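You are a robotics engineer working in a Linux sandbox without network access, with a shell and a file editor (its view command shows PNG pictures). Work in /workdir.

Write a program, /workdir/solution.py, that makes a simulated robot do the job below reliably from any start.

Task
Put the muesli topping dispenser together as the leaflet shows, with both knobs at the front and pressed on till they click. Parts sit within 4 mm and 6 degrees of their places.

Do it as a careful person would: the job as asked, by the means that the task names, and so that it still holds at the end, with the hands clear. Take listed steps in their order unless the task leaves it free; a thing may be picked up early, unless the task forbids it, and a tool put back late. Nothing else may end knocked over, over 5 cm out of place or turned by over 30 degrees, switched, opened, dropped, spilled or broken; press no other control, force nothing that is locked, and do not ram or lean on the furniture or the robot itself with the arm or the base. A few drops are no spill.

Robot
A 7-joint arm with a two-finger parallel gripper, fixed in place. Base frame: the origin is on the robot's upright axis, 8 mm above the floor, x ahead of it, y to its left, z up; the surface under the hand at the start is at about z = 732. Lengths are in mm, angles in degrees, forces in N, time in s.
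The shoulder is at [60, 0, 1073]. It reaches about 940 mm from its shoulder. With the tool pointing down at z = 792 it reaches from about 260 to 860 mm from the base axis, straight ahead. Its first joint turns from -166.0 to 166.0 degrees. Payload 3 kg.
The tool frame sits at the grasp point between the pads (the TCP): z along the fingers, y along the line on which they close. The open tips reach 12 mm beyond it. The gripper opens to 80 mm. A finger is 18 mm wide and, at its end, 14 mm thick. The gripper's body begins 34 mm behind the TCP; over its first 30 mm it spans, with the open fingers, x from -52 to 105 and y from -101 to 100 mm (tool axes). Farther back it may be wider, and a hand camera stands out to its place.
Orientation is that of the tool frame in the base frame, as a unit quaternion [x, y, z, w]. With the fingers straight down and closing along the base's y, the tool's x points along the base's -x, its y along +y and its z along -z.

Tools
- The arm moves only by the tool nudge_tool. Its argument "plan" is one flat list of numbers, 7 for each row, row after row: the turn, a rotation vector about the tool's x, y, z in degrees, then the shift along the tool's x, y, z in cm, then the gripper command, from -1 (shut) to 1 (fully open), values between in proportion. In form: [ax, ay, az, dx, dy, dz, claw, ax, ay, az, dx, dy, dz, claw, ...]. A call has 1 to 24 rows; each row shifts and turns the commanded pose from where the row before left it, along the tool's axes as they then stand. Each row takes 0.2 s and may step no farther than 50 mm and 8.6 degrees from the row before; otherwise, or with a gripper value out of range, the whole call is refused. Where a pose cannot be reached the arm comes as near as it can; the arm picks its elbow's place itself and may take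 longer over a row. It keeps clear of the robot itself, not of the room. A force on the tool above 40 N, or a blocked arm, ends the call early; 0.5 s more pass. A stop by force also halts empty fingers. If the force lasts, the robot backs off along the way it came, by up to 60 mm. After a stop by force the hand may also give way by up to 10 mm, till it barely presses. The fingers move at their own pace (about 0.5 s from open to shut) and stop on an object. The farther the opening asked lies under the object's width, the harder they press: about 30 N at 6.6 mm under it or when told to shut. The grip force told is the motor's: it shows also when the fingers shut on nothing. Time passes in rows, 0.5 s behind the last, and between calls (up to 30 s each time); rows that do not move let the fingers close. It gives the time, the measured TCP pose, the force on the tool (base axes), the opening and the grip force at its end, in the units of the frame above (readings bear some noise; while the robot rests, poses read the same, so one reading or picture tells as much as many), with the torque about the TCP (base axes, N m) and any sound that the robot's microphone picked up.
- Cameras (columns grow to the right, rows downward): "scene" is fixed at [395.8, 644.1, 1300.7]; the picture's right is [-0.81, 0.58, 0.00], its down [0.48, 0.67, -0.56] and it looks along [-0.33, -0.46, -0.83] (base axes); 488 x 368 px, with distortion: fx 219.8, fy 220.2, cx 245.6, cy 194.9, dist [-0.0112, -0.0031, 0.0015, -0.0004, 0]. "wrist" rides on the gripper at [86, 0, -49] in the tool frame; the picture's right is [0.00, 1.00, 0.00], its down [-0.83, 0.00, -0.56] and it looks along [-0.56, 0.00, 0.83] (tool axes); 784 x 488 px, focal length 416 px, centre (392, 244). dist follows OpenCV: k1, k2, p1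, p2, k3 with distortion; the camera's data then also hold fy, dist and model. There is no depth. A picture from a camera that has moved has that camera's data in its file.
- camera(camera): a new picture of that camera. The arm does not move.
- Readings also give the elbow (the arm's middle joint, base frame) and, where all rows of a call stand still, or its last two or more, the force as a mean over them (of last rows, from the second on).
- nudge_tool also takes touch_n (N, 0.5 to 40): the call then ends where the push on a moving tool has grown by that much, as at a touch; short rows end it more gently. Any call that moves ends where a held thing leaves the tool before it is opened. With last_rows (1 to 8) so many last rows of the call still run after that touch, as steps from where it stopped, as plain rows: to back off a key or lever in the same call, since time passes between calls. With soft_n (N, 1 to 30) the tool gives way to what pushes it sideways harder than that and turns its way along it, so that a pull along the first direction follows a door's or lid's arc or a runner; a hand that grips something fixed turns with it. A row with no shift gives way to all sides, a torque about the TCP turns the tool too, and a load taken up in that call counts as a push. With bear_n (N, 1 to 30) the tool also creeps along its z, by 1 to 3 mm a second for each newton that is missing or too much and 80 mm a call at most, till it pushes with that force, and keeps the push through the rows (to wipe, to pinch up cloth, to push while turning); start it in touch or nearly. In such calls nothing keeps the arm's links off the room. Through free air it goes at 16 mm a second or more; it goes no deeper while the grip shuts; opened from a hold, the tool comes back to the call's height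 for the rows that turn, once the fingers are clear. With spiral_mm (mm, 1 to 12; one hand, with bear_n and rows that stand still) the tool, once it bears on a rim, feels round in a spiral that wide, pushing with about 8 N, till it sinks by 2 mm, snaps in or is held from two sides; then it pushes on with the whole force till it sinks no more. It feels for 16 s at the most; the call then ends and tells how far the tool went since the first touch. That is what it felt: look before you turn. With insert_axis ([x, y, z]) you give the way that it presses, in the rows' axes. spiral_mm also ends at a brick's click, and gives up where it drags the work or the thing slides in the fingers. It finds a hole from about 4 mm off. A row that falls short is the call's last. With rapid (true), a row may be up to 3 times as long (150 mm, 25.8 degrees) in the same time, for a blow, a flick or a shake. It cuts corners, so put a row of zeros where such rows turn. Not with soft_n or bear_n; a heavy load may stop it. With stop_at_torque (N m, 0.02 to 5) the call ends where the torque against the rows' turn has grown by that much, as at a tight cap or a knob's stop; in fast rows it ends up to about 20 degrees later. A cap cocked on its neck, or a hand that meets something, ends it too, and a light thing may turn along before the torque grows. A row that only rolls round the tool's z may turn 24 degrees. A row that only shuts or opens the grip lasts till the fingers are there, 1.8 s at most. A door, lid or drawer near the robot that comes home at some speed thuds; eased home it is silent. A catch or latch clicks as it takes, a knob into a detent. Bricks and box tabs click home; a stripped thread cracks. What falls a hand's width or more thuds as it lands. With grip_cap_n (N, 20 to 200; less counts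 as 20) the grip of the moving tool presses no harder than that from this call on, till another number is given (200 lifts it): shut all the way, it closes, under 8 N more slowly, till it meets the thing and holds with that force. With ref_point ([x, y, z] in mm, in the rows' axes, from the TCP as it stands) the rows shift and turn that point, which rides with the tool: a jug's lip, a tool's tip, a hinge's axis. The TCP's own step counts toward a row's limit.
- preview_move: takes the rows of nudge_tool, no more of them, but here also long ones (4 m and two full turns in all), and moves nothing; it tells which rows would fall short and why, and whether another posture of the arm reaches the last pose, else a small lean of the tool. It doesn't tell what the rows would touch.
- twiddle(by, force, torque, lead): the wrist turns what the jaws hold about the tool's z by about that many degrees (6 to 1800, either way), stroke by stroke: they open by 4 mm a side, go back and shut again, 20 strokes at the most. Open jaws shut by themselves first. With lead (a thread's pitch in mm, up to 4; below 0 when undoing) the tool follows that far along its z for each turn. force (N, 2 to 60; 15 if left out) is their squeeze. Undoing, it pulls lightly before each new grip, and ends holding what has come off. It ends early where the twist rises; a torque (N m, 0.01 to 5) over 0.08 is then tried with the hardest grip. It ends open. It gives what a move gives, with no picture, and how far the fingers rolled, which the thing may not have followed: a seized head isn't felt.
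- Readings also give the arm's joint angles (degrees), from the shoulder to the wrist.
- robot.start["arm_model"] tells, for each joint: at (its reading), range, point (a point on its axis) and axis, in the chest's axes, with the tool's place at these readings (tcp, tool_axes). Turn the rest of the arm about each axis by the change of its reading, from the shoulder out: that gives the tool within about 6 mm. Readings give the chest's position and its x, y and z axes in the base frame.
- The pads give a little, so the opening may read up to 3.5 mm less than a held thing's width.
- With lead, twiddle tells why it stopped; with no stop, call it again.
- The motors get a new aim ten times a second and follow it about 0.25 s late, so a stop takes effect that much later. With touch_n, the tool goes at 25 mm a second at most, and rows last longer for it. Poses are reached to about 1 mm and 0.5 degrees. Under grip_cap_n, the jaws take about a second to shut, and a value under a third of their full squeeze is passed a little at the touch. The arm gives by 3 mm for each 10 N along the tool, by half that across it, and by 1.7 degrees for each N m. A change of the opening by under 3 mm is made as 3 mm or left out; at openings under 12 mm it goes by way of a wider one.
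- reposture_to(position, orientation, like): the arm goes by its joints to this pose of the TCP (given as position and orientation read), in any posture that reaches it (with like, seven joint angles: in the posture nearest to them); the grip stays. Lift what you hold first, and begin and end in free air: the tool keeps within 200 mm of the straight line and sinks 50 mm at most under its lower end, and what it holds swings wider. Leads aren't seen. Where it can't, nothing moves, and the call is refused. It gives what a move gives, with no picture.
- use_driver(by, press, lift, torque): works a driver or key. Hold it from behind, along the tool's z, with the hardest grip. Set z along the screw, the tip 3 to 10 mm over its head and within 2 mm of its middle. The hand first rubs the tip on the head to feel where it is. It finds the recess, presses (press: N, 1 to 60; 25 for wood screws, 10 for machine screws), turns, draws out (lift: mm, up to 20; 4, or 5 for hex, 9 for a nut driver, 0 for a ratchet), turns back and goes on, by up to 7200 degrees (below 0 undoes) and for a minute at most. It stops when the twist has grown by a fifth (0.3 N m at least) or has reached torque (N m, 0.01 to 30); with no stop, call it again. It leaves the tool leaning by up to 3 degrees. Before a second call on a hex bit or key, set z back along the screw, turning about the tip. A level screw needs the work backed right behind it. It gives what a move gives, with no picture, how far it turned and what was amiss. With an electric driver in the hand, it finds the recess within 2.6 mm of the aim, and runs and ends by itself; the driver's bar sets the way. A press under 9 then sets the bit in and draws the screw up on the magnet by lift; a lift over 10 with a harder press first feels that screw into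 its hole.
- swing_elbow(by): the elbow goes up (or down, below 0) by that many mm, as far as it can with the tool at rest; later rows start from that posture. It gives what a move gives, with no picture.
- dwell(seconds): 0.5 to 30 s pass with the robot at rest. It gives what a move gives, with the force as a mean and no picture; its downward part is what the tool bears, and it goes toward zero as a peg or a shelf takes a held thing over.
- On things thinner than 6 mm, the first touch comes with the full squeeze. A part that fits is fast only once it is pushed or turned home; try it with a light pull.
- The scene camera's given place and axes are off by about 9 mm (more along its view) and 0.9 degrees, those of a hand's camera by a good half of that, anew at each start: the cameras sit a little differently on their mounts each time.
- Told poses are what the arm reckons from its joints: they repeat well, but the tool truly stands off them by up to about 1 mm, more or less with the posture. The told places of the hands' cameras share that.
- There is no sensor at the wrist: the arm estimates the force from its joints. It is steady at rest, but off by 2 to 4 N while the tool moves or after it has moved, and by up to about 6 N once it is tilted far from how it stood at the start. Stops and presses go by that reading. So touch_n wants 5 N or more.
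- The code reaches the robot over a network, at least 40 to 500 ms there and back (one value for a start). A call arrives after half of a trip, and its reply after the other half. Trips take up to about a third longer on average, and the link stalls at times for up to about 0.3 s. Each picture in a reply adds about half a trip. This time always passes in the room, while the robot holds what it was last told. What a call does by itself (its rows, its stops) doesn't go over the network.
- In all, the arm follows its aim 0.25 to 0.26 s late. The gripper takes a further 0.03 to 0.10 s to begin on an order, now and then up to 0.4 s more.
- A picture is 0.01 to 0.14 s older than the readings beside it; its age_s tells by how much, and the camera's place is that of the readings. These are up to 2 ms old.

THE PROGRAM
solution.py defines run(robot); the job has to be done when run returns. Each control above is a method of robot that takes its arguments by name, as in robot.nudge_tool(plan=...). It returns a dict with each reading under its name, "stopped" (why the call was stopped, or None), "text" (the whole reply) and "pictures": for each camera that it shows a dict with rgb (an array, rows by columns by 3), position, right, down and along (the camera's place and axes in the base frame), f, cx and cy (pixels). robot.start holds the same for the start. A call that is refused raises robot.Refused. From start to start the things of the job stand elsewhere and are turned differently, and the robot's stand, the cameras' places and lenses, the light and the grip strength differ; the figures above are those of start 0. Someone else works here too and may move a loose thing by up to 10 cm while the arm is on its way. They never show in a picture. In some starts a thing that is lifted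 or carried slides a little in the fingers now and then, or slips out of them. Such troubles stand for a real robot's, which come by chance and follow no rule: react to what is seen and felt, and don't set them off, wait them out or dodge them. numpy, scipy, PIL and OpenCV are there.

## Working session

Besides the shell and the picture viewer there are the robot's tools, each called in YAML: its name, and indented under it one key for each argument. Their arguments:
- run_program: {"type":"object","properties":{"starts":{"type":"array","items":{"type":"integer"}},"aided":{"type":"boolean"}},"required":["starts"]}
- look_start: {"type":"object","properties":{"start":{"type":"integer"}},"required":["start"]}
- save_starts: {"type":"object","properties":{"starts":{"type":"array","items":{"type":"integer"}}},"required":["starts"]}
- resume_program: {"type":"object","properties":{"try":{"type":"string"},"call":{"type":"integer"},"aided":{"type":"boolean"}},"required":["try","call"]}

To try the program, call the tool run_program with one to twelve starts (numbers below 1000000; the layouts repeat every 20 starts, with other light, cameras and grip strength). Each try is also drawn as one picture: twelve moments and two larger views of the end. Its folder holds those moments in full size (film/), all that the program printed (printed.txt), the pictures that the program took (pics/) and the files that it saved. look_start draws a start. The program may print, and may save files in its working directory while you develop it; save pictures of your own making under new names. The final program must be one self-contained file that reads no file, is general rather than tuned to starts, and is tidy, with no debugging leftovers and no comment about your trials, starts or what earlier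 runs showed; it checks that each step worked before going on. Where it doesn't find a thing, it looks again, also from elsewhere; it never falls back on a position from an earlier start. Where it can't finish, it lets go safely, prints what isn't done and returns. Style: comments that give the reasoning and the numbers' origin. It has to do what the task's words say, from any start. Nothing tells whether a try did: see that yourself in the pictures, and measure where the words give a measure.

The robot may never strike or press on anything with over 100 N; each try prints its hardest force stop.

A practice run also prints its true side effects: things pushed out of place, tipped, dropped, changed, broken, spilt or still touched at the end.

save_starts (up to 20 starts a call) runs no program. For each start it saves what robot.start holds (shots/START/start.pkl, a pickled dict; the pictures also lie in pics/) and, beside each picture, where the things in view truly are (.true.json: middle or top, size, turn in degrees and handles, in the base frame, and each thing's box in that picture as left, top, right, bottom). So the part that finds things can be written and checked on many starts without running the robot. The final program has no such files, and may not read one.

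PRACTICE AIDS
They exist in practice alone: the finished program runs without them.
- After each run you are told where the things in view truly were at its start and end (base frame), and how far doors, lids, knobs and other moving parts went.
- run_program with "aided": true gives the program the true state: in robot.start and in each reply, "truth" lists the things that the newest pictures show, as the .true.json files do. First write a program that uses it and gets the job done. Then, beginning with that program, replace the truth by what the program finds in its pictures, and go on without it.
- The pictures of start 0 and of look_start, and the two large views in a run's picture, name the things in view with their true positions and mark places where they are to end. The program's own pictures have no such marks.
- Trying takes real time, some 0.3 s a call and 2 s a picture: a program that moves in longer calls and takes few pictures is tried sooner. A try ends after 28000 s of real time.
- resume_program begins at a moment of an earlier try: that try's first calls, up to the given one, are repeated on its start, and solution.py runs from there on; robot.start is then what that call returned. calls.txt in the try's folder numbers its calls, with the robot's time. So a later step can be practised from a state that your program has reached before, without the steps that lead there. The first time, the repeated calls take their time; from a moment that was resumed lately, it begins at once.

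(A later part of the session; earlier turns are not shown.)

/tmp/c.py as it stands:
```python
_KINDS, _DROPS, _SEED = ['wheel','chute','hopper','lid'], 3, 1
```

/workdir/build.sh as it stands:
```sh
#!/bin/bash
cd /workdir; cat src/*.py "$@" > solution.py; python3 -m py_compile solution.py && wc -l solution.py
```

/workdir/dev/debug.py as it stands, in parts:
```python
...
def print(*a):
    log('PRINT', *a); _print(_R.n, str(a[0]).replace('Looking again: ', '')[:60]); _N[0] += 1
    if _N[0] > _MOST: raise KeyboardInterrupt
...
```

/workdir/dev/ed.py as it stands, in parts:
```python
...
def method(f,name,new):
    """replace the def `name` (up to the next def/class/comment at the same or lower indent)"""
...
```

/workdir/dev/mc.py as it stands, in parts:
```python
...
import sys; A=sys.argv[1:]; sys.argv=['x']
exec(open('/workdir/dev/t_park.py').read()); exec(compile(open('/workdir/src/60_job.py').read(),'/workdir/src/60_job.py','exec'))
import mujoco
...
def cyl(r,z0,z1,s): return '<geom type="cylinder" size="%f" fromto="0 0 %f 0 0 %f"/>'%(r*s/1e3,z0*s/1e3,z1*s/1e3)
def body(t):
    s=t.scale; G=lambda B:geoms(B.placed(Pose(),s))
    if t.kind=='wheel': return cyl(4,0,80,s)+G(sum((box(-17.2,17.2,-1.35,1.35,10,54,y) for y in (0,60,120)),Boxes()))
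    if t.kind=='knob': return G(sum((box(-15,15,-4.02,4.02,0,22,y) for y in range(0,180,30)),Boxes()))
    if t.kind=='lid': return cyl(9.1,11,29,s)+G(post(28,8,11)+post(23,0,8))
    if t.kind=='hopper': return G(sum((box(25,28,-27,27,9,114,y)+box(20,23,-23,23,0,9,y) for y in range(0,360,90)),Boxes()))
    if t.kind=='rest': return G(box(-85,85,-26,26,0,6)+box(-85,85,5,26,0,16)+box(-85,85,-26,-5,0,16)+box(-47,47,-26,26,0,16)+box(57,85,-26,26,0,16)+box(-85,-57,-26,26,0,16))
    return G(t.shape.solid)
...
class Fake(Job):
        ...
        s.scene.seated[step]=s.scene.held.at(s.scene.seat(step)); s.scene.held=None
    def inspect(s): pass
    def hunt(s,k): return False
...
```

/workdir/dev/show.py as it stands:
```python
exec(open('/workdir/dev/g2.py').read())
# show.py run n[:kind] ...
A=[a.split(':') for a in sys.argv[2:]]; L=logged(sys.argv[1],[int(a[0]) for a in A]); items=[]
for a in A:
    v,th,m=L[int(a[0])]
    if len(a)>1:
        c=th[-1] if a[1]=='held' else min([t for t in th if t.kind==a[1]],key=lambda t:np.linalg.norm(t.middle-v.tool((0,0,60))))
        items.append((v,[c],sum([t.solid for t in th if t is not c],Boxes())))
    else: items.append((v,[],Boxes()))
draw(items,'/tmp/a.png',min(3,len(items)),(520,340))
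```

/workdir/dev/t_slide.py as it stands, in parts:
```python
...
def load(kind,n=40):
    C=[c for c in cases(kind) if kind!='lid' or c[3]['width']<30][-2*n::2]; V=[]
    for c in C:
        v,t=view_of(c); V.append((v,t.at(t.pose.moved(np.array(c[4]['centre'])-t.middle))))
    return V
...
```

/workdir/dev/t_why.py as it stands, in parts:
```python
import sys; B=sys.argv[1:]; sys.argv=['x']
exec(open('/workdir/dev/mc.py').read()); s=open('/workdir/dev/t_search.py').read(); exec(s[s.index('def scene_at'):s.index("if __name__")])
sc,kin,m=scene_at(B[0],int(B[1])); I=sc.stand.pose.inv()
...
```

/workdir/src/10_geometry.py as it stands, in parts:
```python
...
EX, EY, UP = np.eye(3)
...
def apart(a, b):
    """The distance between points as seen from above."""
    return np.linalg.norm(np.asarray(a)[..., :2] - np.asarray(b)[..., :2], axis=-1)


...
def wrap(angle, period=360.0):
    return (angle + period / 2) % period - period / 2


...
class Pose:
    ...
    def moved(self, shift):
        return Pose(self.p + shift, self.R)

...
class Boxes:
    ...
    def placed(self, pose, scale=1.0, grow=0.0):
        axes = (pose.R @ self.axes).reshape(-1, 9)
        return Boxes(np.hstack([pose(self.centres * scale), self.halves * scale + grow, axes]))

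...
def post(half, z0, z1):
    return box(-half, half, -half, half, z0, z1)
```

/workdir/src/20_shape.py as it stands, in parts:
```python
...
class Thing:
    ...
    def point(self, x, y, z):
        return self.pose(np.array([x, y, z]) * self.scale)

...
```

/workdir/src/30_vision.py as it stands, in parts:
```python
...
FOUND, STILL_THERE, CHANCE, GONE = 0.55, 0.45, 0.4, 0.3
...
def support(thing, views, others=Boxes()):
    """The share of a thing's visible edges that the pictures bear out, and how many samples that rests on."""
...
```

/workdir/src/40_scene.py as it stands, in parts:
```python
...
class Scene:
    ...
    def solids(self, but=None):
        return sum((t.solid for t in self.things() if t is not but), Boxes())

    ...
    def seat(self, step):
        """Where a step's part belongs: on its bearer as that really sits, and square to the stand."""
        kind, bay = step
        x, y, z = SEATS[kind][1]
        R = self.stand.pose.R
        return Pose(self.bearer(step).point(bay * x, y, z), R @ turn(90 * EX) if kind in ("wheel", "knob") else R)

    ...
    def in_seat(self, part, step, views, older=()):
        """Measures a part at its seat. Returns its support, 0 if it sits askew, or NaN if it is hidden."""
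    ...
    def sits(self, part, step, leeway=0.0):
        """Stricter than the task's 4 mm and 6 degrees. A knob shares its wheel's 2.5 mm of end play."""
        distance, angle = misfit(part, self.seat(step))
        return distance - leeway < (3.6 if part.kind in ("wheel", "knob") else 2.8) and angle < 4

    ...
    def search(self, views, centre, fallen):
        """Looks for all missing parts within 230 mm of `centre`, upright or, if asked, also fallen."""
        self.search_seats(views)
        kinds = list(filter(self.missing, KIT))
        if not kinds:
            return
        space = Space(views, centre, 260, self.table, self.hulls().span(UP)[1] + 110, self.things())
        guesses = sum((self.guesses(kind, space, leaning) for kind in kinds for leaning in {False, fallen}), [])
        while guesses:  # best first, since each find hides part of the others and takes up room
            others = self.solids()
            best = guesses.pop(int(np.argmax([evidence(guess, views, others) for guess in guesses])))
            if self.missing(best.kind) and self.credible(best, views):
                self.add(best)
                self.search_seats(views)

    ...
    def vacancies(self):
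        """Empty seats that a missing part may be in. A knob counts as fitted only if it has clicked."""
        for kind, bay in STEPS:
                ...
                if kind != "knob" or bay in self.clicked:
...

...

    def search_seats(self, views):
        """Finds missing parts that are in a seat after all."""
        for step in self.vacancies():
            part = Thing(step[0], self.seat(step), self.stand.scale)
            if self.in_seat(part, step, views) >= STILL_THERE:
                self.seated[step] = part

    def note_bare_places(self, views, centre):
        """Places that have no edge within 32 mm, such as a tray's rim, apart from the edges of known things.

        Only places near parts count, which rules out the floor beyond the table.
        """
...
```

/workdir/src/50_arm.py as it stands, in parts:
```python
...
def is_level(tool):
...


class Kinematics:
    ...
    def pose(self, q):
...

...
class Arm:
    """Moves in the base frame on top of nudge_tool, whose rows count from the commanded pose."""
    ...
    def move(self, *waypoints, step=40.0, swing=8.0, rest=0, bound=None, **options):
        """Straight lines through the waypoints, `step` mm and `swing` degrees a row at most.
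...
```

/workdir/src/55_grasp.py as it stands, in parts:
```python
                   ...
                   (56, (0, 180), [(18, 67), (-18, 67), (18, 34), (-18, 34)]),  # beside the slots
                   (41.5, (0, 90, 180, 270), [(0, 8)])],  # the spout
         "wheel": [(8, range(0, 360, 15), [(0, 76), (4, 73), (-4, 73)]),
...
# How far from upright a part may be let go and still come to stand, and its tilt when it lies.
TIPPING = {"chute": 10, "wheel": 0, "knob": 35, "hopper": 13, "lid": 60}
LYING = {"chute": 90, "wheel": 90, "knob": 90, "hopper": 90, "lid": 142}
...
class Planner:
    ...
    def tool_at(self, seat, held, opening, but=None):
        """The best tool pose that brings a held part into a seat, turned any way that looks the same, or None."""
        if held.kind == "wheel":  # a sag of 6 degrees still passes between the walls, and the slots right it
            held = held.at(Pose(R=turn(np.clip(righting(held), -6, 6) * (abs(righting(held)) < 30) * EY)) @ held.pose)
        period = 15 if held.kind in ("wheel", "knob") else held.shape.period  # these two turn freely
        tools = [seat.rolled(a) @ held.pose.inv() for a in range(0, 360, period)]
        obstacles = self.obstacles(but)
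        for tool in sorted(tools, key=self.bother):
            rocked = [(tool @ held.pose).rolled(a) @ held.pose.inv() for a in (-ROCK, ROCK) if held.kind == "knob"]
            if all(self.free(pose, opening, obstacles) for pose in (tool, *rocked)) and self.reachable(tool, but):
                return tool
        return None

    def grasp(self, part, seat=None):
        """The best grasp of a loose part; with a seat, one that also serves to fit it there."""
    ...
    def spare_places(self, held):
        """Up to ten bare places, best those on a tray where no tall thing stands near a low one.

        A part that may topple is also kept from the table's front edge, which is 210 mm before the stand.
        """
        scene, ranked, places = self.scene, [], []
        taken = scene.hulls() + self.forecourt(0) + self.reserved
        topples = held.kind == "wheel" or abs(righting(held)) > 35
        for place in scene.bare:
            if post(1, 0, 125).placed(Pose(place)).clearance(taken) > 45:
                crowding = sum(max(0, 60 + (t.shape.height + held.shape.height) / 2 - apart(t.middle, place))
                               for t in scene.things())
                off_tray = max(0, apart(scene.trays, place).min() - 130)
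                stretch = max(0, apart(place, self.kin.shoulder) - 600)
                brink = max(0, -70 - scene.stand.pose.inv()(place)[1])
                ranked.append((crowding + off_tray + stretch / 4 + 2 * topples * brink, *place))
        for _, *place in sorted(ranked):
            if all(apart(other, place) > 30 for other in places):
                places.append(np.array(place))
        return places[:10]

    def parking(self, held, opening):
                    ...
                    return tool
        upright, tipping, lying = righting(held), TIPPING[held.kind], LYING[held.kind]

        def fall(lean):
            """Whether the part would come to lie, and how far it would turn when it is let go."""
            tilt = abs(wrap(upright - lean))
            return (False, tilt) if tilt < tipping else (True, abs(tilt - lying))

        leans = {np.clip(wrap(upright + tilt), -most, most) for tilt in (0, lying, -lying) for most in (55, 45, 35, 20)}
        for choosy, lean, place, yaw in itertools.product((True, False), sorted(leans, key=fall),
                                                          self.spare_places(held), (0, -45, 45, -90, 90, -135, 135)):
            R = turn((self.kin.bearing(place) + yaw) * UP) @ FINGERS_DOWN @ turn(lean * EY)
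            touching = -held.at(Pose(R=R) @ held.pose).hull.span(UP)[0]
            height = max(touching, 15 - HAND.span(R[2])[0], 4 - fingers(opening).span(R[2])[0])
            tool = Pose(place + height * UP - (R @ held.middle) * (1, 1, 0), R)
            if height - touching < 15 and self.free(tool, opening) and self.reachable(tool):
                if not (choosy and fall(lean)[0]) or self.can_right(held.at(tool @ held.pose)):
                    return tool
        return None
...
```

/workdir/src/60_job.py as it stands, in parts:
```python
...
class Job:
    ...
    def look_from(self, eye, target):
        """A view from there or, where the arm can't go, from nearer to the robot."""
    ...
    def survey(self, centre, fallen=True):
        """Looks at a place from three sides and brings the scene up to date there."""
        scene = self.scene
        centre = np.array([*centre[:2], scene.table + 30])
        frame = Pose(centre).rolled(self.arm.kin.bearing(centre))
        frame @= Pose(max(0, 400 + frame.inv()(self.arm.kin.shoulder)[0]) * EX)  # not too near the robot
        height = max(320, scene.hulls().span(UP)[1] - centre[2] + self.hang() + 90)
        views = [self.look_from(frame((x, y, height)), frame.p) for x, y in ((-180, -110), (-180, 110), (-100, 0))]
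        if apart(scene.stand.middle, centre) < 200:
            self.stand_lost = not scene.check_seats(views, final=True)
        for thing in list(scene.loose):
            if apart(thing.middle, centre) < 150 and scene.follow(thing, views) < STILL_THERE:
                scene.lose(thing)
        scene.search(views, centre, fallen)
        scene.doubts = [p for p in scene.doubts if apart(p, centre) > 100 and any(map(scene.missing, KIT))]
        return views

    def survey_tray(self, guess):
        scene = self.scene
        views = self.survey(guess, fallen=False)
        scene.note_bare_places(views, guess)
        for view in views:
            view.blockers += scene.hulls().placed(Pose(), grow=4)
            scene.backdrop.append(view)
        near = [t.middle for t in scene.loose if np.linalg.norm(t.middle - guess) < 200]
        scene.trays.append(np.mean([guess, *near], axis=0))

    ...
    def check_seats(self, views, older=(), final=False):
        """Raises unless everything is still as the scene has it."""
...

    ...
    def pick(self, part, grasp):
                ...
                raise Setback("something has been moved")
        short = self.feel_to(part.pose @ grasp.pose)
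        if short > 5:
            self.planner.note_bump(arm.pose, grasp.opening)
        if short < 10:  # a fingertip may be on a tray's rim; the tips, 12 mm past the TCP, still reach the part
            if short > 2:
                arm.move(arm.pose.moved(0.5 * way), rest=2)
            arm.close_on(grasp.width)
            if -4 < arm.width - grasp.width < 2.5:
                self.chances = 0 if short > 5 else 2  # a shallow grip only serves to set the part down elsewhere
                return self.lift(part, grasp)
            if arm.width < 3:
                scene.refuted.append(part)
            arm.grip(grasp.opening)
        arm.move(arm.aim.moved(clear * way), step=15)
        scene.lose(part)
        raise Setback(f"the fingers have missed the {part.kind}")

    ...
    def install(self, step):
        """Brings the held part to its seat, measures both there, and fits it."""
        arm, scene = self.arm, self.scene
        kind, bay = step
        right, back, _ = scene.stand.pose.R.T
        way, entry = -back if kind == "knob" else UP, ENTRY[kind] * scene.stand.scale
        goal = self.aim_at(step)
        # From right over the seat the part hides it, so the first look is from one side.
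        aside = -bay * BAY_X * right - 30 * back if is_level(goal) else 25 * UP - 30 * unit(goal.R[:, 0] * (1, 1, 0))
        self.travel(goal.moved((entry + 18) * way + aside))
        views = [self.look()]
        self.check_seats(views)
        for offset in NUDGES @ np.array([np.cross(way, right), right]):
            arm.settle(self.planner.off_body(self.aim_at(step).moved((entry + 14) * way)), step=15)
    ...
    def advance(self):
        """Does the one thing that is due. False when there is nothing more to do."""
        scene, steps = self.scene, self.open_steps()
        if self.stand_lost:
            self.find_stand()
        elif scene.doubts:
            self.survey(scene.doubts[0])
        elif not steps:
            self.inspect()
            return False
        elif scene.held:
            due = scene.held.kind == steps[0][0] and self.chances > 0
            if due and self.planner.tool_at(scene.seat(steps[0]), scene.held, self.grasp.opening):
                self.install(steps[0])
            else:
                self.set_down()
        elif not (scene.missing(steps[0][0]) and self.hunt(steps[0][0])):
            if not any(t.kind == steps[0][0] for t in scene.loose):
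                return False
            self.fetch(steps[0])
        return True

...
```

```bash
cd /workdir && awk '$1>=735 && $1<=812' runs/041_start5/log.txt | grep "LOSE\|knob\|wheel\|found\|SURVEY" | cut -c1-130; grep -h "follow.*knob@\[ *-\?[45][0-9]\.[0-9]* *-[345]" runs/0{32,37,38,41}*/log.txt | awk '{for(i=1;i<=NF;i++) if($i ~ /\//) {split($i,a,"/"); printf "%.2f\n", int(a[1]*20)/20}}' | sort | uniq -c | tr '\n' ';'
```

```text
741     follow True knob@[-50.5 -39.6  97.6] t90 y-41 0.65/219 moved 1.5 err [0.5 0.7 0.7]
741     follow True knob@[ 51.9 -37.   97.8] t90 y-41 0.65/218 moved 2.0 err [-0.   0.1  0.8]
741 LOSE lid@[ 50.9   5.2 234. ] t0 y-41 err [ 76.6 -67.2   1. ]
742 SURVEY [ 50.9   5.2 234. ]
754     follow True knob@[-50.6 -39.6  97.4] t90 y-40 0.64/316 moved 1.4 err [-0.   0.7  0.2]
754     follow True knob@[ 51.9 -37.1  97.8] t90 y-40 0.63/319 moved 1.7 err [-0.4  0.1  0.6]
754 SURVEY [  0. -70.   0.]
766     green True wheel@[51.2 -2.6 97.8] t90 y-40 0.71 err [-1.4 -0.3  1.1]
766     follow True knob@[-50.6 -39.5  97.5] t90 y-40 0.63/327 moved 1.3 err [0.2 0.7 0.8]
766     follow True knob@[ 52.  -37.   97.9] t90 y-40 0.64/330 moved 1.9 err [-0.1  0.   1.2]
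766   found SEATED lid@[ 52.    3.9 233.9] t0 y-40 0.70/72 err [ 76.4 -68.9   1.2]
774     follow True knob@[-50.7 -38.4  96.2] t90 y-41 0.68/219 moved 1.6 err [ 1.   2.  -1.2]
774     follow True knob@[ 52.4 -35.5  96. ] t90 y-41 0.66/218 moved 2.8 err [ 1.2  1.1 -1.4]
774 LOSE lid@[ 51.2   6.4 233.2] t0 y-41 err [ 77.6 -66.3  -0.2]
775 SURVEY [ 51.2   6.4 233.2]
787     follow True knob@[-50.7 -39.7  97.4] t90 y-41 0.65/316 moved 1.4 err [0.1 0.8 0.4]
787     follow True knob@[ 51.8 -37.   97.8] t90 y-41 0.64/319 moved 1.6 err [-0.2  0.2  0.8]
787 SURVEY [ -0. -70.   0.]
801     follow True knob@[-50.6 -39.2  97.1] t90 y-40 0.64/327 moved 1.5 err [ 0.3  1.4 -0.1]
801     follow True knob@[ 52.2 -36.9  97.7] t90 y-40 0.62/330 moved 1.7 err [0.  0.5 0.5]
801   found SEATED lid@[ 51.9   4.1 233.8] t0 y-40 0.69/77 err [ 76.4 -68.1   0.6]
809     follow True knob@[-50.3 -39.4  97.5] t90 y-40 0.65/219 moved 1.4 err [-0.1  1.   0.5]
809     follow True knob@[ 52.1 -36.8  97.7] t90 y-40 0.63/218 moved 1.9 err [-0.6  0.5  0.7]
809 LOSE lid@[ 51.3   5.2 234. ] t0 y-40 err [ 76.1 -67.    1. ]
810 SURVEY [ 51.3   5.2 234. ]
      1 0.25;     11 0.45;     20 0.50;     71 0.55;    168 0.60;    125 0.65;     62 0.70;     59 0.75;      8 0.80;      1 0.85;
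```

```bash
cd /workdir && cat > /tmp/e.py <<'EOF'
import sys; sys.path.insert(0,'/workdir/dev'); from ed import *
method('40','search_seats','''
    def search_seats(self, views):
        """Finds missing parts that are in a seat after all. A foot looks like the empty seat, so the top has to show."""
        for step in self.vacancies():
            part = Thing(step[0], self.seat(step), self.stand.scale)
            if self.in_seat(part, step, views) >= STILL_THERE:
                foot = post(40, -5, 0.45 * part.shape.height).placed(part.pose, part.scale)
                share, count = support(part, views, self.solids() + foot)
                if share > GONE and count > 0.1 * len(part.shape.edges):
                    self.seated[step] = part
''')
sub('40','''Stricter than the task's 4 mm and 6 degrees. A knob shares its wheel's 2.5 mm of end play.''','''Within the task's 4 mm and 6 degrees. Only wheel and knob need all of that, for their end play.''','(3.6 if part.kind','(4 if part.kind')
sub('55','"knob": 35, "hopper": 13, "lid": 60}','"knob": 40, "hopper": 13, "lid": 75}',
'''        leans = {np.clip(wrap(upright + tilt), -most, most) for tilt in (0, lying, -lying) for most in (55, 45, 35, 20)}
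''','''        leans = {np.clip(wrap(upright + tilt), -most, most)
                 for tilt in (0, lying, -lying) for most in (55, 45, 35, 28, 20)}
''','2 * topples * brink','(1 + topples) * brink','A part that may topple is also kept from the table\'s front edge, which is 210 mm before the stand.','Parts are also kept from the table\'s front edge, 210 mm before the stand, the more so if they may topple.')
sub('60','''        if apart(scene.stand.middle, centre) < 200:
''','''        if apart(scene.stand.middle, centre) < 200:
            if any(kind == "hopper" for kind, _ in scene.seated):  # their tops are out of those pictures
                views += self.front_views()
''')
method('60','inspect','')
sub('60','''            self.inspect()
''','''            self.check_seats(self.front_views(), final=True)  # this also takes the hand clear
''','''    def survey_tray(self''','''    def front_views(self):
        stand = self.scene.stand
        return [self.look_from(stand.pose((x, -250, 370)), stand.point(0, 0, 130)) for x in (70, -70)]

    def survey_tray(self''')
sub('/workdir/dev/mc.py','def inspect(s): pass','def front_views(s): pass\n    def check_seats(s,*a,**k): pass','cyl(9.1,11,29,s)+G(post(28,8,11)','cyl(8.2,11,27,s)+G(post(28,8,11.5)')
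EOF
python3 /tmp/e.py; python3 dev/show.py 041_start5 430 434 439 530 534 538 2>&1 | tail -1;  python3 -c "
import json; print([x['n'] for x in json.load(open('/workdir/runs/041_start5/meta.json')) if 420<x['n']<560])"
```

```text
KeyError: 430
[431, 435, 439, 446, 452, 456, 460, 466, 470, 474, 478, 482, 486, 490, 496, 500, 505, 509, 513, 518, 522, 526, 530, 534, 538, 544, 548, 552, 556]
```

```bash
cd /workdir && python3 dev/show.py 041_start5 431 435 439 530 534 538
```

```text
(no output)
```

View /tmp/a.png

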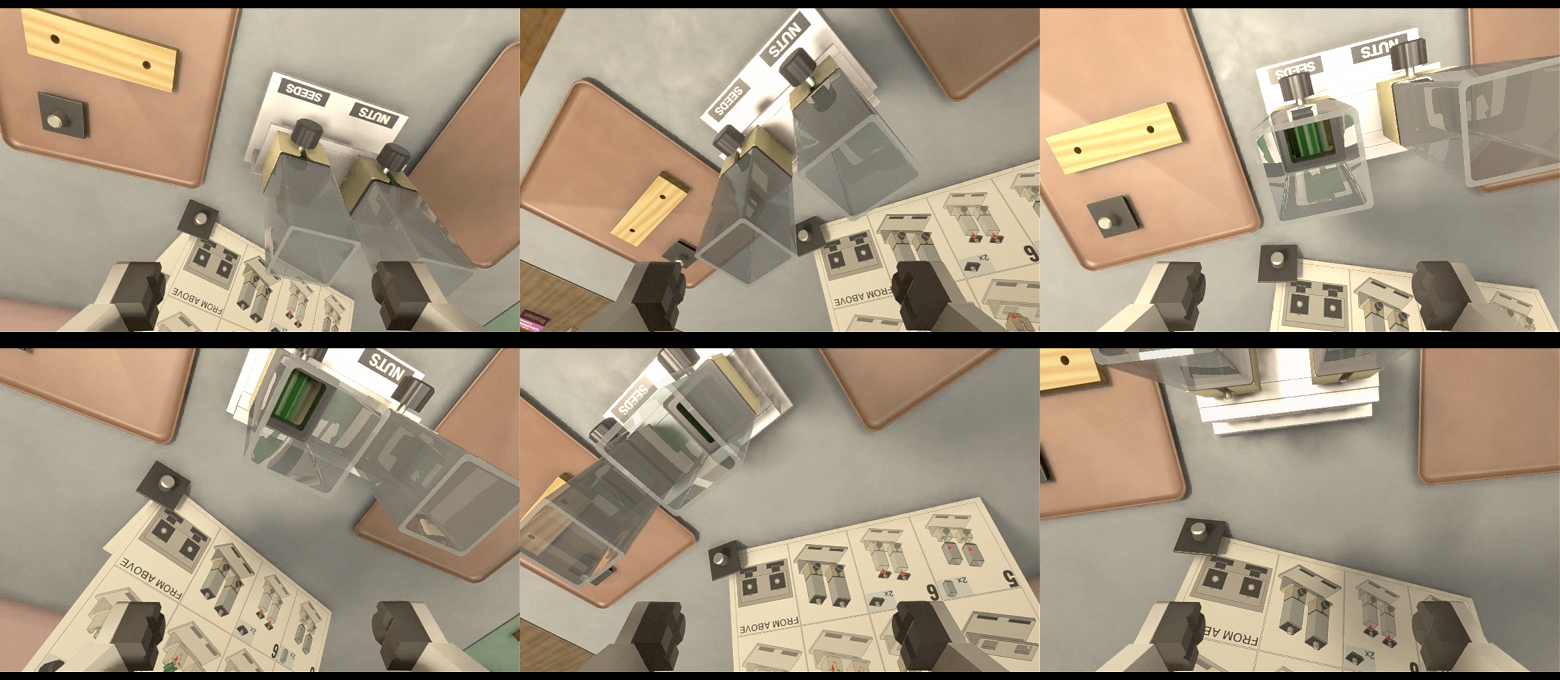

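```bash
cd /workdir && sed -i 's/560 if tag == .lid. else 450/420 if tag == "lid" else 380/' dev/chaos.py && echo "_KINDS, _DROPS, _SEED = ['wheel','chute','hopper','lid','knob'], 4, 2" > /tmp/c.py && ./build.sh dev/debug.py dev/chaos.py /tmp/c.py
```

```text
2000 solution.py
```

run_program:
  starts: [10,13,16,1,11]
  aided: true

```text
start 10: the program ran to its end; ended at 1068 s after 561 calls; force stops 0; side effects: none; picture: runs/042_start10/film.png
truly, at the start (base frame, mm): cream chute middle [290.0, 544.0, 776.0], turned 27.0 degrees; green paddle wheel middle [757.0, 151.0, 786.0], turned -52.0 degrees; clear hopper middle [381.0, 603.0, 796.0], turned -44.0 degrees; hopper lid middle [831.0, 211.0, 756.0], turned -52.0 degrees; cream chute middle [414.0, 521.0, 776.0], turned -30.0 degrees; green paddle wheel middle [744.0, 72.0, 780.0], turned -100.0 degrees; clear hopper middle [450.0, 582.0, 796.0], turned -38.0 degrees; hopper lid middle [894.0, 131.0, 756.0], turned -52.0 degrees; black knob middle [683.0, 93.0, 752.0], turned 128.0 degrees; black knob middle [746.0, 14.0, 752.0], turned 128.0 degrees
truly, at the end (base frame, mm): cream chute middle [548.0, 408.0, 826.0], turned 133.0 degrees; green paddle wheel middle [608.0, 329.0, 833.0], turned 132.0 degrees; clear hopper middle [614.0, 335.0, 906.0], turned -137.0 degrees; hopper lid middle [548.0, 409.0, 967.0], turned 43.0 degrees; cream chute middle [615.0, 335.0, 826.0], turned -47.0 degrees; green paddle wheel middle [544.0, 404.0, 833.0], turned 133.0 degrees; clear hopper middle [548.0, 409.0, 906.0], turned -47.0 degrees; hopper lid middle [613.0, 335.0, 967.0], turned -47.0 degrees; black knob middle [518.0, 380.0, 833.0], turned -47.0 degrees; black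 knob middle [582.0, 305.0, 833.0], turned -48.0 degrees; dispenser stand middle [577.0, 368.0, 775.0], turned -47.0 degrees; chute tray middle [369.0, 570.0, 744.0], turned -38.0 degrees
55 forced drop.
56 the chute has slipped out.
176 forced drop.
177 the wheel has slipped out.
286 forced drop.
287 the knob has slipped out.
473 forced drop.
474 the lid has slipped out.
561 The dispenser is assembled and both knobs have clicked.

start 13: the program ran to its end; ended at 860 s after 472 calls; force stops 0; side effects: md hopper1 is still touched; picture: runs/042_start13/film.png
truly, at the start (base frame, mm): cream chute middle [481.0, 351.0, 771.0], turned 14.0 degrees; green paddle wheel middle [473.0, -217.0, 781.0], turned -94.0 degrees; clear hopper middle [555.0, 308.0, 791.0], turned -16.0 degrees; hopper lid middle [570.0, -224.0, 751.0], turned -94.0 degrees; cream chute middle [481.0, 244.0, 771.0], turned 32.0 degrees; green paddle wheel middle [466.0, -315.0, 781.0], turned -94.0 degrees; clear hopper middle [571.0, 235.0, 791.0], turned -102.0 degrees; hopper lid middle [563.0, -322.0, 751.0], turned -94.0 degrees; black knob middle [376.0, -210.0, 748.0], turned 86.0 degrees; black knob middle [369.0, -307.0, 748.0], turned 86.0 degrees
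truly, at the end (base frame, mm): cream chute middle [531.0, 58.0, 821.0], turned 84.0 degrees; green paddle wheel middle [521.0, 59.0, 828.0], turned 85.0 degrees; clear hopper middle [521.0, -41.0, 900.0], turned -96.0 degrees; cream chute middle [521.0, -41.0, 821.0], turned -96.0 degrees; clear hopper middle [461.0, -93.0, 1038.0], turned 86.0 degrees; hopper lid middle [563.0, -322.0, 751.0], turned -94.0 degrees; black knob middle [486.0, 62.0, 828.0], turned -95.0 degrees; black knob middle [478.0, -36.0, 828.0], turned -96.0 degrees; dispenser stand middle [521.0, 9.0, 770.0], turned -96.0 degrees; wheel rest middle [469.0, -266.0, 745.0], turned -94.0 degrees; wheel tray middle [469.0, -266.0, 739.0], turned -94.0 degrees
57 forced drop.
58 the chute has slipped out.
137 forced drop.
138 the wheel has slipped out.
202 stopped in row 4: the held thing left the tool; the commande
203 the wheel has slipped out.
269 forced drop.
270 the knob has slipped out.
399 forced drop.
400 the hopper has slipped out.
464 out of reach.
466 out of reach.
468 out of reach.
470 out of reach.
472 out of reach.
CUT

start 16: the program ran to its end; ended at 992 s after 567 calls; force stops 0; side effects: none; picture: runs/042_start16/film.png
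truly, at the start (base frame, mm): cream chute middle [162.0, 655.0, 786.0], turned -123.0 degrees; green paddle wheel middle [688.0, 364.0, 796.0], turned -33.0 degrees; clear hopper middle [238.0, 764.0, 806.0], turned -33.0 degrees; hopper lid middle [734.0, 441.0, 767.0], turned -33.0 degrees; cream chute middle [284.0, 593.0, 786.0], turned -33.0 degrees; green paddle wheel middle [758.0, 253.0, 790.0], turned 148.0 degrees; clear hopper middle [296.0, 721.0, 806.0], turned -103.0 degrees; hopper lid middle [821.0, 384.0, 767.0], turned -33.0 degrees; black knob middle [635.0, 290.0, 763.0], turned 147.0 degrees; black knob middle [722.0, 234.0, 763.0], turned 147.0 degrees
truly, at the end (base frame, mm): cream chute middle [462.0, 551.0, 834.0], turned 144.0 degrees; green paddle wheel middle [456.0, 544.0, 841.0], turned 144.0 degrees; clear hopper middle [462.0, 550.0, 912.0], turned -36.0 degrees; hopper lid middle [540.0, 495.0, 971.0], turned 145.0 degrees; cream chute middle [541.0, 495.0, 834.0], turned 144.0 degrees; green paddle wheel middle [536.0, 489.0, 841.0], turned -36.0 degrees; clear hopper middle [540.0, 495.0, 912.0], turned -35.0 degrees; hopper lid middle [461.0, 550.0, 971.0], turned -36.0 degrees; black knob middle [436.0, 516.0, 841.0], turned -36.0 degrees; black knob middle [516.0, 461.0, 841.0], turned -36.0 degrees; dispenser stand middle [498.0, 520.0, 785.0], turned -36.0 degrees; chute tray middle [255.0, 685.0, 755.0], turned -33.0 degrees
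55 forced drop.
56 the chute has slipped out.
139 forced drop.
140 the wheel has slipped out.
278 forced drop.
279 the knob has slipped out.
355 something has been moved.
483 forced drop.
484 the lid has slipped out.
567 The dispenser is assembled and both knobs have clicked.

start 1: the program ran to its end; ended at 1150 s after 435 calls; force stops 0; side effects: none; picture: runs/042_start1/film.png
truly, at the start (base frame, mm): cream chute middle [111.0, 594.0, 777.0], turned 23.0 degrees; green paddle wheel middle [522.0, 142.0, 781.0], turned -23.0 degrees; clear hopper middle [174.0, 660.0, 799.0], turned -41.0 degrees; hopper lid middle [592.0, 282.0, 755.0], turned -45.0 degrees; cream chute middle [165.0, 505.0, 777.0], turned 138.0 degrees; green paddle wheel middle [605.0, 141.0, 788.0], turned -45.0 degrees; clear hopper middle [220.0, 567.0, 799.0], turned -147.0 degrees; hopper lid middle [668.0, 204.0, 755.0], turned -45.0 degrees; black knob middle [464.0, 155.0, 751.0], turned 135.0 degrees; black knob middle [541.0, 78.0, 751.0], turned 135.0 degrees; chute tray middle [183.0, 578.0, 741.0], turned -41.0 degrees; dispenser stand middle [392.0, 389.0, 777.0], turned -47.0 degrees
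truly, at the end (base frame, mm): cream chute middle [432.0, 353.0, 832.0], turned 133.0 degrees; green paddle wheel middle [522.0, 142.0, 781.0], turned -23.0 degrees; clear hopper middle [174.0, 660.0, 799.0], turned -41.0 degrees; hopper lid middle [592.0, 282.0, 755.0], turned -45.0 degrees; cream chute middle [225.0, 518.0, 769.0], turned -141.0 degrees; green paddle wheel middle [605.0, 141.0, 788.0], turned -45.0 degrees; clear hopper middle [233.0, 597.0, 799.0], turned -132.0 degrees; hopper lid middle [668.0, 204.0, 755.0], turned -45.0 degrees; black knob middle [464.0, 155.0, 751.0], turned 135.0 degrees; black knob middle [541.0, 78.0, 751.0], turned 135.0 degrees; chute tray middle [183.0, 578.0, 741.0], turned -41.0 degrees; dispenser stand middle [392.0, 389.0, 777.0], turned -47.0 degrees; topping dispenser leaflet middle [620.0, 634.0, 864.0], turned -44.0 degrees
72 something has been moved.
98 forced drop.
99 the chute has slipped out.
152 the fingers have missed the chute.
178 the fingers have missed the chute.
203 the fingers have missed the chute.
228 the fingers have missed the chute.
255 the fingers have missed the chute.
280 the fingers have missed the chute.
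307 the fingers have missed the chute.
332 the fingers have missed the chute.
358 the fingers have missed the chute.
383 the fingers have missed the chute.
410 the fingers have missed the chute.
435 the fingers have missed the chute.
CUT

start 11: the program ran to its end; ended at 1161 s after 625 calls; force stops 0; side effects: none; picture: runs/042_start11/film.png
truly, at the start (base frame, mm): cream chute middle [15.0, 736.0, 788.0], turned -76.0 degrees; green paddle wheel middle [546.0, 448.0, 798.0], turned -37.0 degrees; clear hopper middle [49.0, 833.0, 808.0], turned -30.0 degrees; hopper lid middle [602.0, 523.0, 768.0], turned -37.0 degrees; cream chute middle [85.0, 674.0, 788.0], turned -30.0 degrees; green paddle wheel middle [627.0, 387.0, 798.0], turned -37.0 degrees; clear hopper middle [132.0, 726.0, 808.0], turned -16.0 degrees; hopper lid middle [683.0, 463.0, 768.0], turned -37.0 degrees; black knob middle [490.0, 372.0, 764.0], turned 143.0 degrees; black knob middle [571.0, 312.0, 764.0], turned 143.0 degrees
truly, at the end (base frame, mm): cream chute middle [369.0, 582.0, 839.0], turned -35.0 degrees; green paddle wheel middle [365.0, 575.0, 846.0], turned -35.0 degrees; clear hopper middle [288.0, 639.0, 920.0], turned 56.0 degrees; hopper lid middle [288.0, 639.0, 983.0], turned 56.0 degrees; cream chute middle [287.0, 639.0, 839.0], turned -35.0 degrees; green paddle wheel middle [283.0, 634.0, 846.0], turned 146.0 degrees; clear hopper middle [369.0, 583.0, 920.0], turned -35.0 degrees; hopper lid middle [369.0, 583.0, 983.0], turned -35.0 degrees; black knob middle [263.0, 604.0, 846.0], turned -34.0 degrees; black knob middle [345.0, 545.0, 846.0], turned -35.0 degrees; dispenser stand middle [325.0, 606.0, 787.0], turned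 -35.0 degrees; chute tray middle [67.0, 754.0, 755.0], turned -30.0 degrees
61 forced drop.
62 the chute has slipped out.
225 forced drop.
226 the wheel has slipped out.
301 forced drop.
302 the knob has slipped out.
546 forced drop.
547 the lid has slipped out.
625 The dispenser is assembled and both knobs have clicked.
```

```bash
cd /workdir && awk '$1>=399' runs/042_start13/log.txt | grep -v "follow\|green\|missing" | sed 's/(1 is at the shoulder)//' | cut -c1-220 | head -30; awk '$1>=98 && $1<=205' runs/042_start1/log.txt | grep -v "green\|missing" | sed 's/(1 is at the shoulder)//' | cut -c1-200
```

```text
399 STOP FORCED hopper [-185.7   39.9  253.7]
399 PRINT Looking again: forced drop.
400 PRINT Looking again: the hopper has slipped out.
401 SURVEY [-185.6   40.   211.3]
416   found loose hopper@[-242.1  -53.8   30.2] t90 y-109 0.80/418 err [ 1.1 -0.4  0.7]
416 PICK hopper@[-299.9    4.1   58.3] t0 y74 cost 0.0 [ 0.   0.  96.6] tilt 0 wy 42
425   feel short -0.36 [-1.  -0.3 -0.4] F [-0.9  0.5  1.1]
426   closed 52.90 of 53.04
426   forearm 136 planned 137 [-34.1   5.5  34.   -1.4 -29.2   4.3  19.6]
427 INSTALL ('hopper', 1)
431     held hopper [-0.  -0.  -0.1] [ 0.3 -0.6  0.1] 0.88/92 w 53.20 err [-0.9  0.3  1.3]
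434     held hopper [ 0. -0. -0.] [ 0.3 -0.5  0.1] 0.80/92 w 53.20 err [-0.1  0.1  0.6]
436   feel short 0.54 [ 1.  -0.4  0.5] F [-0.6  2.   4.5]
441 PICK hopper@[-242.9  -53.7   30.3] t90 y-109 cost 9.0 [ 0.   0.  96.6] tilt 0 wy -54
452   feel short -0.00 [0.2 0.4 0. ] F [1.6 1.8 2. ]
453   closed 53.20 of 53.04
453   forearm 72 planned 118 [-34.7   4.8  28.1  -2.9 -42.9   6.4  31. ]
454 INSTALL ('hopper', -1)
463   reposture [-150.7   61.8   83.4  161.2  120.6   31.7  -23.5]
463   level way 3
464 STOP REACH n: row 13 (row 13: joint 1, 5 at its end ; short by 25.0 mm and 1.0 degrees) [-163.7   47.4  136.5  169.9  163.6   37.   -17.7] [ 455.7 -102.7 1080.2]
464 PRINT Looking again: out of reach.
465 INSTALL ('hopper', -1)
465   level way 3
466 STOP REACH n: row 2 (row 2: joint 1, 5 at its end ; short by 22.0 mm and 0.0 degrees) [-163.3   47.2  136.5  170.   164.1   37.9  -17.9] [ 457.5 -100.7 1081.2]
466 PRINT Looking again: out of reach.
467 INSTALL ('hopper', -1)
467   level way 3
468 STOP REACH n: row 2 (row 2: joint 1, 5 at its end ; short by 20.0 mm and 1.0 degrees) [-163.6   46.6  137.5  170.   163.7   38.1  -16.7] [ 458.4  -98.4 1081.2]
468 PRINT Looking again: out of reach.
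 98 STOP FORCED chute [-57.9  -4.5 226.5]
 98 PRINT Looking again: forced drop.
 99 PRINT Looking again: the chute has slipped out.
100 SURVEY [-57.9  -5.6 195.2]
113     follow True stand@[391.5 388.7 775.5] t0 y-47 0.87/888 moved 0.5 err [-0.5 -0.3 -1.5]
113     follow False chute@[54.6  5.3 96.6] t0 y-47 0.07/526 moved 0.0 err [ 186.5 -119.7   57.1]
113     follow False chute@[-54.6   5.3  96.6] t0 y-47 0.10/522 moved 0.0 err [112.1 -39.8  57.1]
113   found loose chute@[-160.6  -50.5   37.3] t90 y-100 0.82/437 err [-0.9 -0.2 -2.1]
113 PICK chute@[-340.8  -65.6   40.8] t0 y23 cost 1.3 [-18.9   0.   70.4] tilt 0 wy -64
118     follow True chute@[-340.5  -66.    41.7] t0 y23 0.88/143 moved 1.0 err [ 0.1 -1.  -0.8]
121     follow True chute@[-340.4  -66.2   42.2] t0 y23 0.87/126 moved 0.5 err [ 0.1 -1.2 -0.3]
122   feel short 0.06 [-0.1 -0.4  0.1] F [-2.   0.4  0. ]
123   closed 58.30 of 58.80
123   forearm 108 planned 108 [-8.1  0.2  7.9  0.  -7.9  0.2  5.2]
124 INSTALL ('chute', 1)
129     held chute [-0.4  0.1 -0.1] [-0.1 -0.3 -0. ] 0.88/58 w 58.30 err [ 0.4 -1.  -0.3]
129     follow True stand@[391.7 388.6 776. ] t0 y-47 0.89/180 moved 0.4 err [-0.3 -0.4 -1. ]
132     held chute [-0.5  0.1  0. ] [-0.2 -0.2 -0.1] 0.88/58 w 58.30 err [-0.6 -1.  -0.3]
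132     follow True stand@[391.7 388.6 776. ] t0 y-47 0.86/125 moved 0.3 err [-0.3 -0.4 -1. ]
134   feel short 0.13 [-0.   0.3  0.1] F [0.8 0.6 3.4]
139     follow True stand@[391.3 388.5 775.7] t0 y-47 0.89/199 moved 0.3 err [-0.7 -0.5 -1.3]
139     follow True chute@[54.3  5.7 96.6] t0 y-47 0.84/137 moved 0.6 err [ 0.4 -0.3 -0.6]
139 PICK chute@[-160.6  -50.3   37.1] t90 y-100 cost 30.9 [-7.  -0.   8.4] tilt 11 wy 87
144     follow True chute@[-159.9  -50.4   38.1] t90 y-100 0.86/136 moved 1.2 err [-0.5 -0.8 -1.1]
147     follow True chute@[-159.7  -50.4   38.2] t90 y-100 0.86/122 moved 0.2 err [-0.4 -0.9 -1. ]
148   feel short 0.17 [-0.5  0.   0.2] F [1.4 1.3 0.3]
149 STOP nudge_tool stopped in row 4: the held thing left the tool; the commanded pose is now the measured one [-0.6  1.1  1.7]
150   closed 0.00 of 43.58
152 LOSE chute@[-159.7  -50.4   38.2] t90 y-100 err [-0.4 -0.9 -1. ]
152 PRINT Looking again: the fingers have missed the chute.
153 SURVEY [-159.7  -50.4   38.2]
158     follow False hopper@[-247.7   -3.5   62.9] t0 y33 0.11/182 moved 0.0 err [-12.  -29.5  -1.3]
158 LOSE hopper@[-247.7   -3.5   62.9] t0 y33 err [-12.  -29.5  -1.3]
166     follow True stand@[391.9 388.5 775.7] t0 y-47 0.86/691 moved 0.7 err [-0.1 -0.5 -1.3]
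166     follow True chute@[54.2  5.9 96.4] t0 y-47 0.79/402 moved 0.8 err [ 1.2 -0.1 -0.9]
166     follow False chute@[-54.6   5.3  96.6] t0 y-47 0.07/523 moved 0.0 err [-73.5  79.   -0.6]
166     follow True hopper@[ 53.9   5.8 184.6] t0 y-48 0.47/153 moved 0.2 err [ 201.  -244.   120.3]
166     follow True hopper@[ 53.9   5.8 184.6] t0 y-48 0.47/153 moved 0.2 err [ 201.  -244.   120.3]
166   found loose chute@[-198.4  -56.7   33. ] t90 y-32 0.81/415 err [ 0.2 -1.1 -1.2]
166   found loose hopper@[-260.8   24.4   63.2] t0 y48 0.72/479 err [-0.1 -1.1 -1. ]
166 PICK chute@[-198.4  -56.7   33. ] t90 y-32 cost 16.0 [18.9 -0.  70.4] tilt 51 wy 97
171     follow True chute@[-198.5  -56.7   33.3] t90 y-37 0.93/72 moved 0.4 err [ 0.1 -1.  -0.9]
174     follow True chute@[-198.5  -56.6   33.4] t90 y-7 0.82/54 moved 0.1 err [ 0.1 -0.9 -0.9]
175   feel short -0.21 [ 0.   0.4 -0.1] F [-1.7  1.4 -0.6]
176   closed 62.50 of 58.80
178 LOSE chute@[-198.5  -56.6   33.4] t90 y-7 err [ 0.1 -0.9 -0.9]
178 PRINT Looking again: the fingers have missed the chute.
179 SURVEY [-198.5  -56.6   33.4]
191     follow True hopper@[-260.8   24.4   63.3] t0 y48 0.75/518 moved 0.1 err [-0.1 -1.1 -0.9]
191     follow False chute@[-54.6   5.3  96.6] t0 y-47 0.07/488 moved 0.0 err [-73.5  79.   -0.6]
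191   found loose chute@[-199.2  -54.    33.5] t90 y73 0.82/399 err [-0.4 -0.6 -0.8]
191 PICK chute@[-199.2  -54.    33.5] t90 y73 cost 16.0 [-18.9   0.   70.4] tilt 52 wy 98
196     follow True chute@[-198.9  -53.9   33.6] t90 y73 0.91/72 moved 0.3 err [-0.1 -0.8 -0.7]
199     follow True chute@[-199.   -53.9   33.5] t90 y-100 0.87/53 moved 0.2 err [-0.2 -0.7 -0.7]
200   feel short -0.55 [ 0.2 -0.  -0.6] F [-0.1 -0.2  1. ]
201   closed 62.30 of 58.80
203 LOSE chute@[-199.   -53.9   33.5] t90 y-100 err [-0.2 -0.7 -0.7]
203 PRINT Looking again: the fingers have missed the chute.
204 SURVEY [-199.   -53.9   33.5]
```

```bash
cd /workdir && cat > /tmp/r.py <<'EOF'

def run(robot):
    arm = Arm(robot); arm.claw = -1
    print(arm.width, arm.force)
    robot.camera(camera="wrist"); robot.camera(camera="scene")
    for d in (3, 10, 30):
        arm.move(arm.aim.moved(d * UP), step=5, rest=3); print(d, arm.width, arm.force)
    robot.camera(camera="wrist")
EOF
./build.sh /tmp/r.py; sed -n 170,180p runs/042_start1/calls.txt | cut -c1-150
```

```text
1878 solution.py
170 386.5 s dwell
171 386.8 s camera
172 389.3 s nudge_tool
173 390.6 s dwell
174 390.9 s camera
175 394.8 s nudge_tool
176 397.0 s nudge_tool
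177 398.2 s nudge_tool
178 399.6 s nudge_tool
179 401.4 s dwell
180 405.2 s nudge_tool
```

resume_program:
  try: "042_start1"
  call: 176
  aided: true

```text
start 1: the program ran to its end; ended at 405 s after 6 calls; force stops 0; side effects: md chute1 is still touched; picture: runs/043_start1/film.png
truly, at the start (base frame, mm): cream chute middle [111.0, 594.0, 777.0], turned 23.0 degrees; green paddle wheel middle [522.0, 142.0, 781.0], turned -23.0 degrees; clear hopper middle [174.0, 660.0, 799.0], turned -41.0 degrees; hopper lid middle [592.0, 282.0, 755.0], turned -45.0 degrees; cream chute middle [165.0, 505.0, 777.0], turned 138.0 degrees; green paddle wheel middle [605.0, 141.0, 788.0], turned -45.0 degrees; clear hopper middle [220.0, 567.0, 799.0], turned -147.0 degrees; hopper lid middle [668.0, 204.0, 755.0], turned -45.0 degrees; black knob middle [464.0, 155.0, 751.0], turned 135.0 degrees; black knob middle [541.0, 78.0, 751.0], turned 135.0 degrees; chute tray middle [183.0, 578.0, 741.0], turned -41.0 degrees; dispenser stand middle [392.0, 389.0, 777.0], turned -47.0 degrees
truly, at the end (base frame, mm): cream chute middle [432.0, 353.0, 832.0], turned 133.0 degrees; green paddle wheel middle [522.0, 142.0, 781.0], turned -23.0 degrees; clear hopper middle [174.0, 660.0, 799.0], turned -41.0 degrees; hopper lid middle [592.0, 282.0, 755.0], turned -45.0 degrees; cream chute middle [218.0, 497.0, 810.0], turned 86.0 degrees; green paddle wheel middle [605.0, 141.0, 788.0], turned -45.0 degrees; clear hopper middle [232.0, 597.0, 799.0], turned -132.0 degrees; hopper lid middle [668.0, 204.0, 755.0], turned -45.0 degrees; black knob middle [464.0, 155.0, 751.0], turned 135.0 degrees; black knob middle [541.0, 78.0, 751.0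], turned 135.0 degrees; chute tray middle [183.0, 578.0, 741.0], turned -41.0 degrees; dispenser stand middle [392.0, 389.0, 777.0], turned -47.0 degrees; topping dispenser leaflet middle [620.0, 634.0, 864.0], turned -44.0 degrees
62.5 [1.1 0.4 3.4]
3 62.3 [0.2 0.6 0.6]
10 62.3 [ 0.8 -0.3 -0.5]
30 62.0 [ 1.1 -1.5 -1. ]
```

```bash
cd /workdir && ls runs/043_start1/pics; python3 -c "
from PIL import Image; import glob
F=sorted(glob.glob('runs/043_start1/pics/*wrist.png'))[-2:]; im=Image.new('RGB',(1568,488))
for i,f in enumerate(F): im.paste(Image.open(f),(784*i,0))
im.save('/tmp/a.png')"
```

```text
210_wrist.json
210_wrist.png
211_scene.json
211_scene.png
215_wrist.json
215_wrist.png
```

View /tmp/a.png

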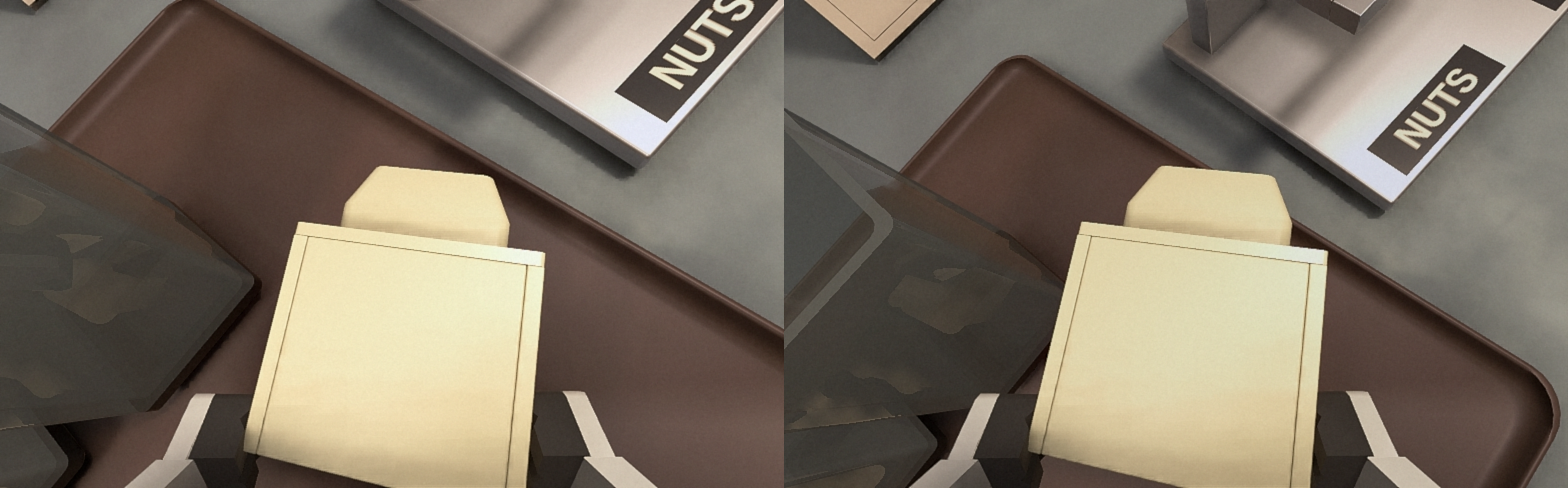

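```bash
cd /workdir && cat > /tmp/e.py <<'EOF'
import sys; sys.path.insert(0,'/workdir/dev'); from ed import *
sub('55','(0, 90, 180, 270), [(0, 8)])],  # the spout','(0, 90, 180, 270), [(0, 11)])],  # the spout, above its taper',
'''        obstacles = self.obstacles(but)
        for tool in sorted(tools, key=self.bother):
''','''        tools = [tool for tool in tools if not (is_level(tool) and held.kind in ("hopper", "lid"))]  # too high for that
        obstacles = self.obstacles(but)
        for tool in sorted(tools, key=self.bother):
''')
sub('60','''            if -4 < arm.width - grasp.width < 2.5:
                self.chances = 0 if short > 5 else 2  # a shallow grip only serves to set the part down elsewhere
''','''            if -4 < arm.width - grasp.width < 7:
                # A shallow or slanting grip only serves to set the part down where there is more room.
                self.chances = 0 if short > 5 or arm.width - grasp.width > 2.5 else 4
''','''        kind, bay = step
        right, back, _''','''        kind, bay = step
        self.chances -= 1
        right, back, _''')
EOF
python3 /tmp/e.py;  echo "_KINDS, _DROPS, _SEED = ['wheel','chute','hopper','lid','knob'], 4, 3" > /tmp/c.py && ./build.sh dev/debug.py dev/chaos.py /tmp/c.py
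```

```text
2003 solution.py
```

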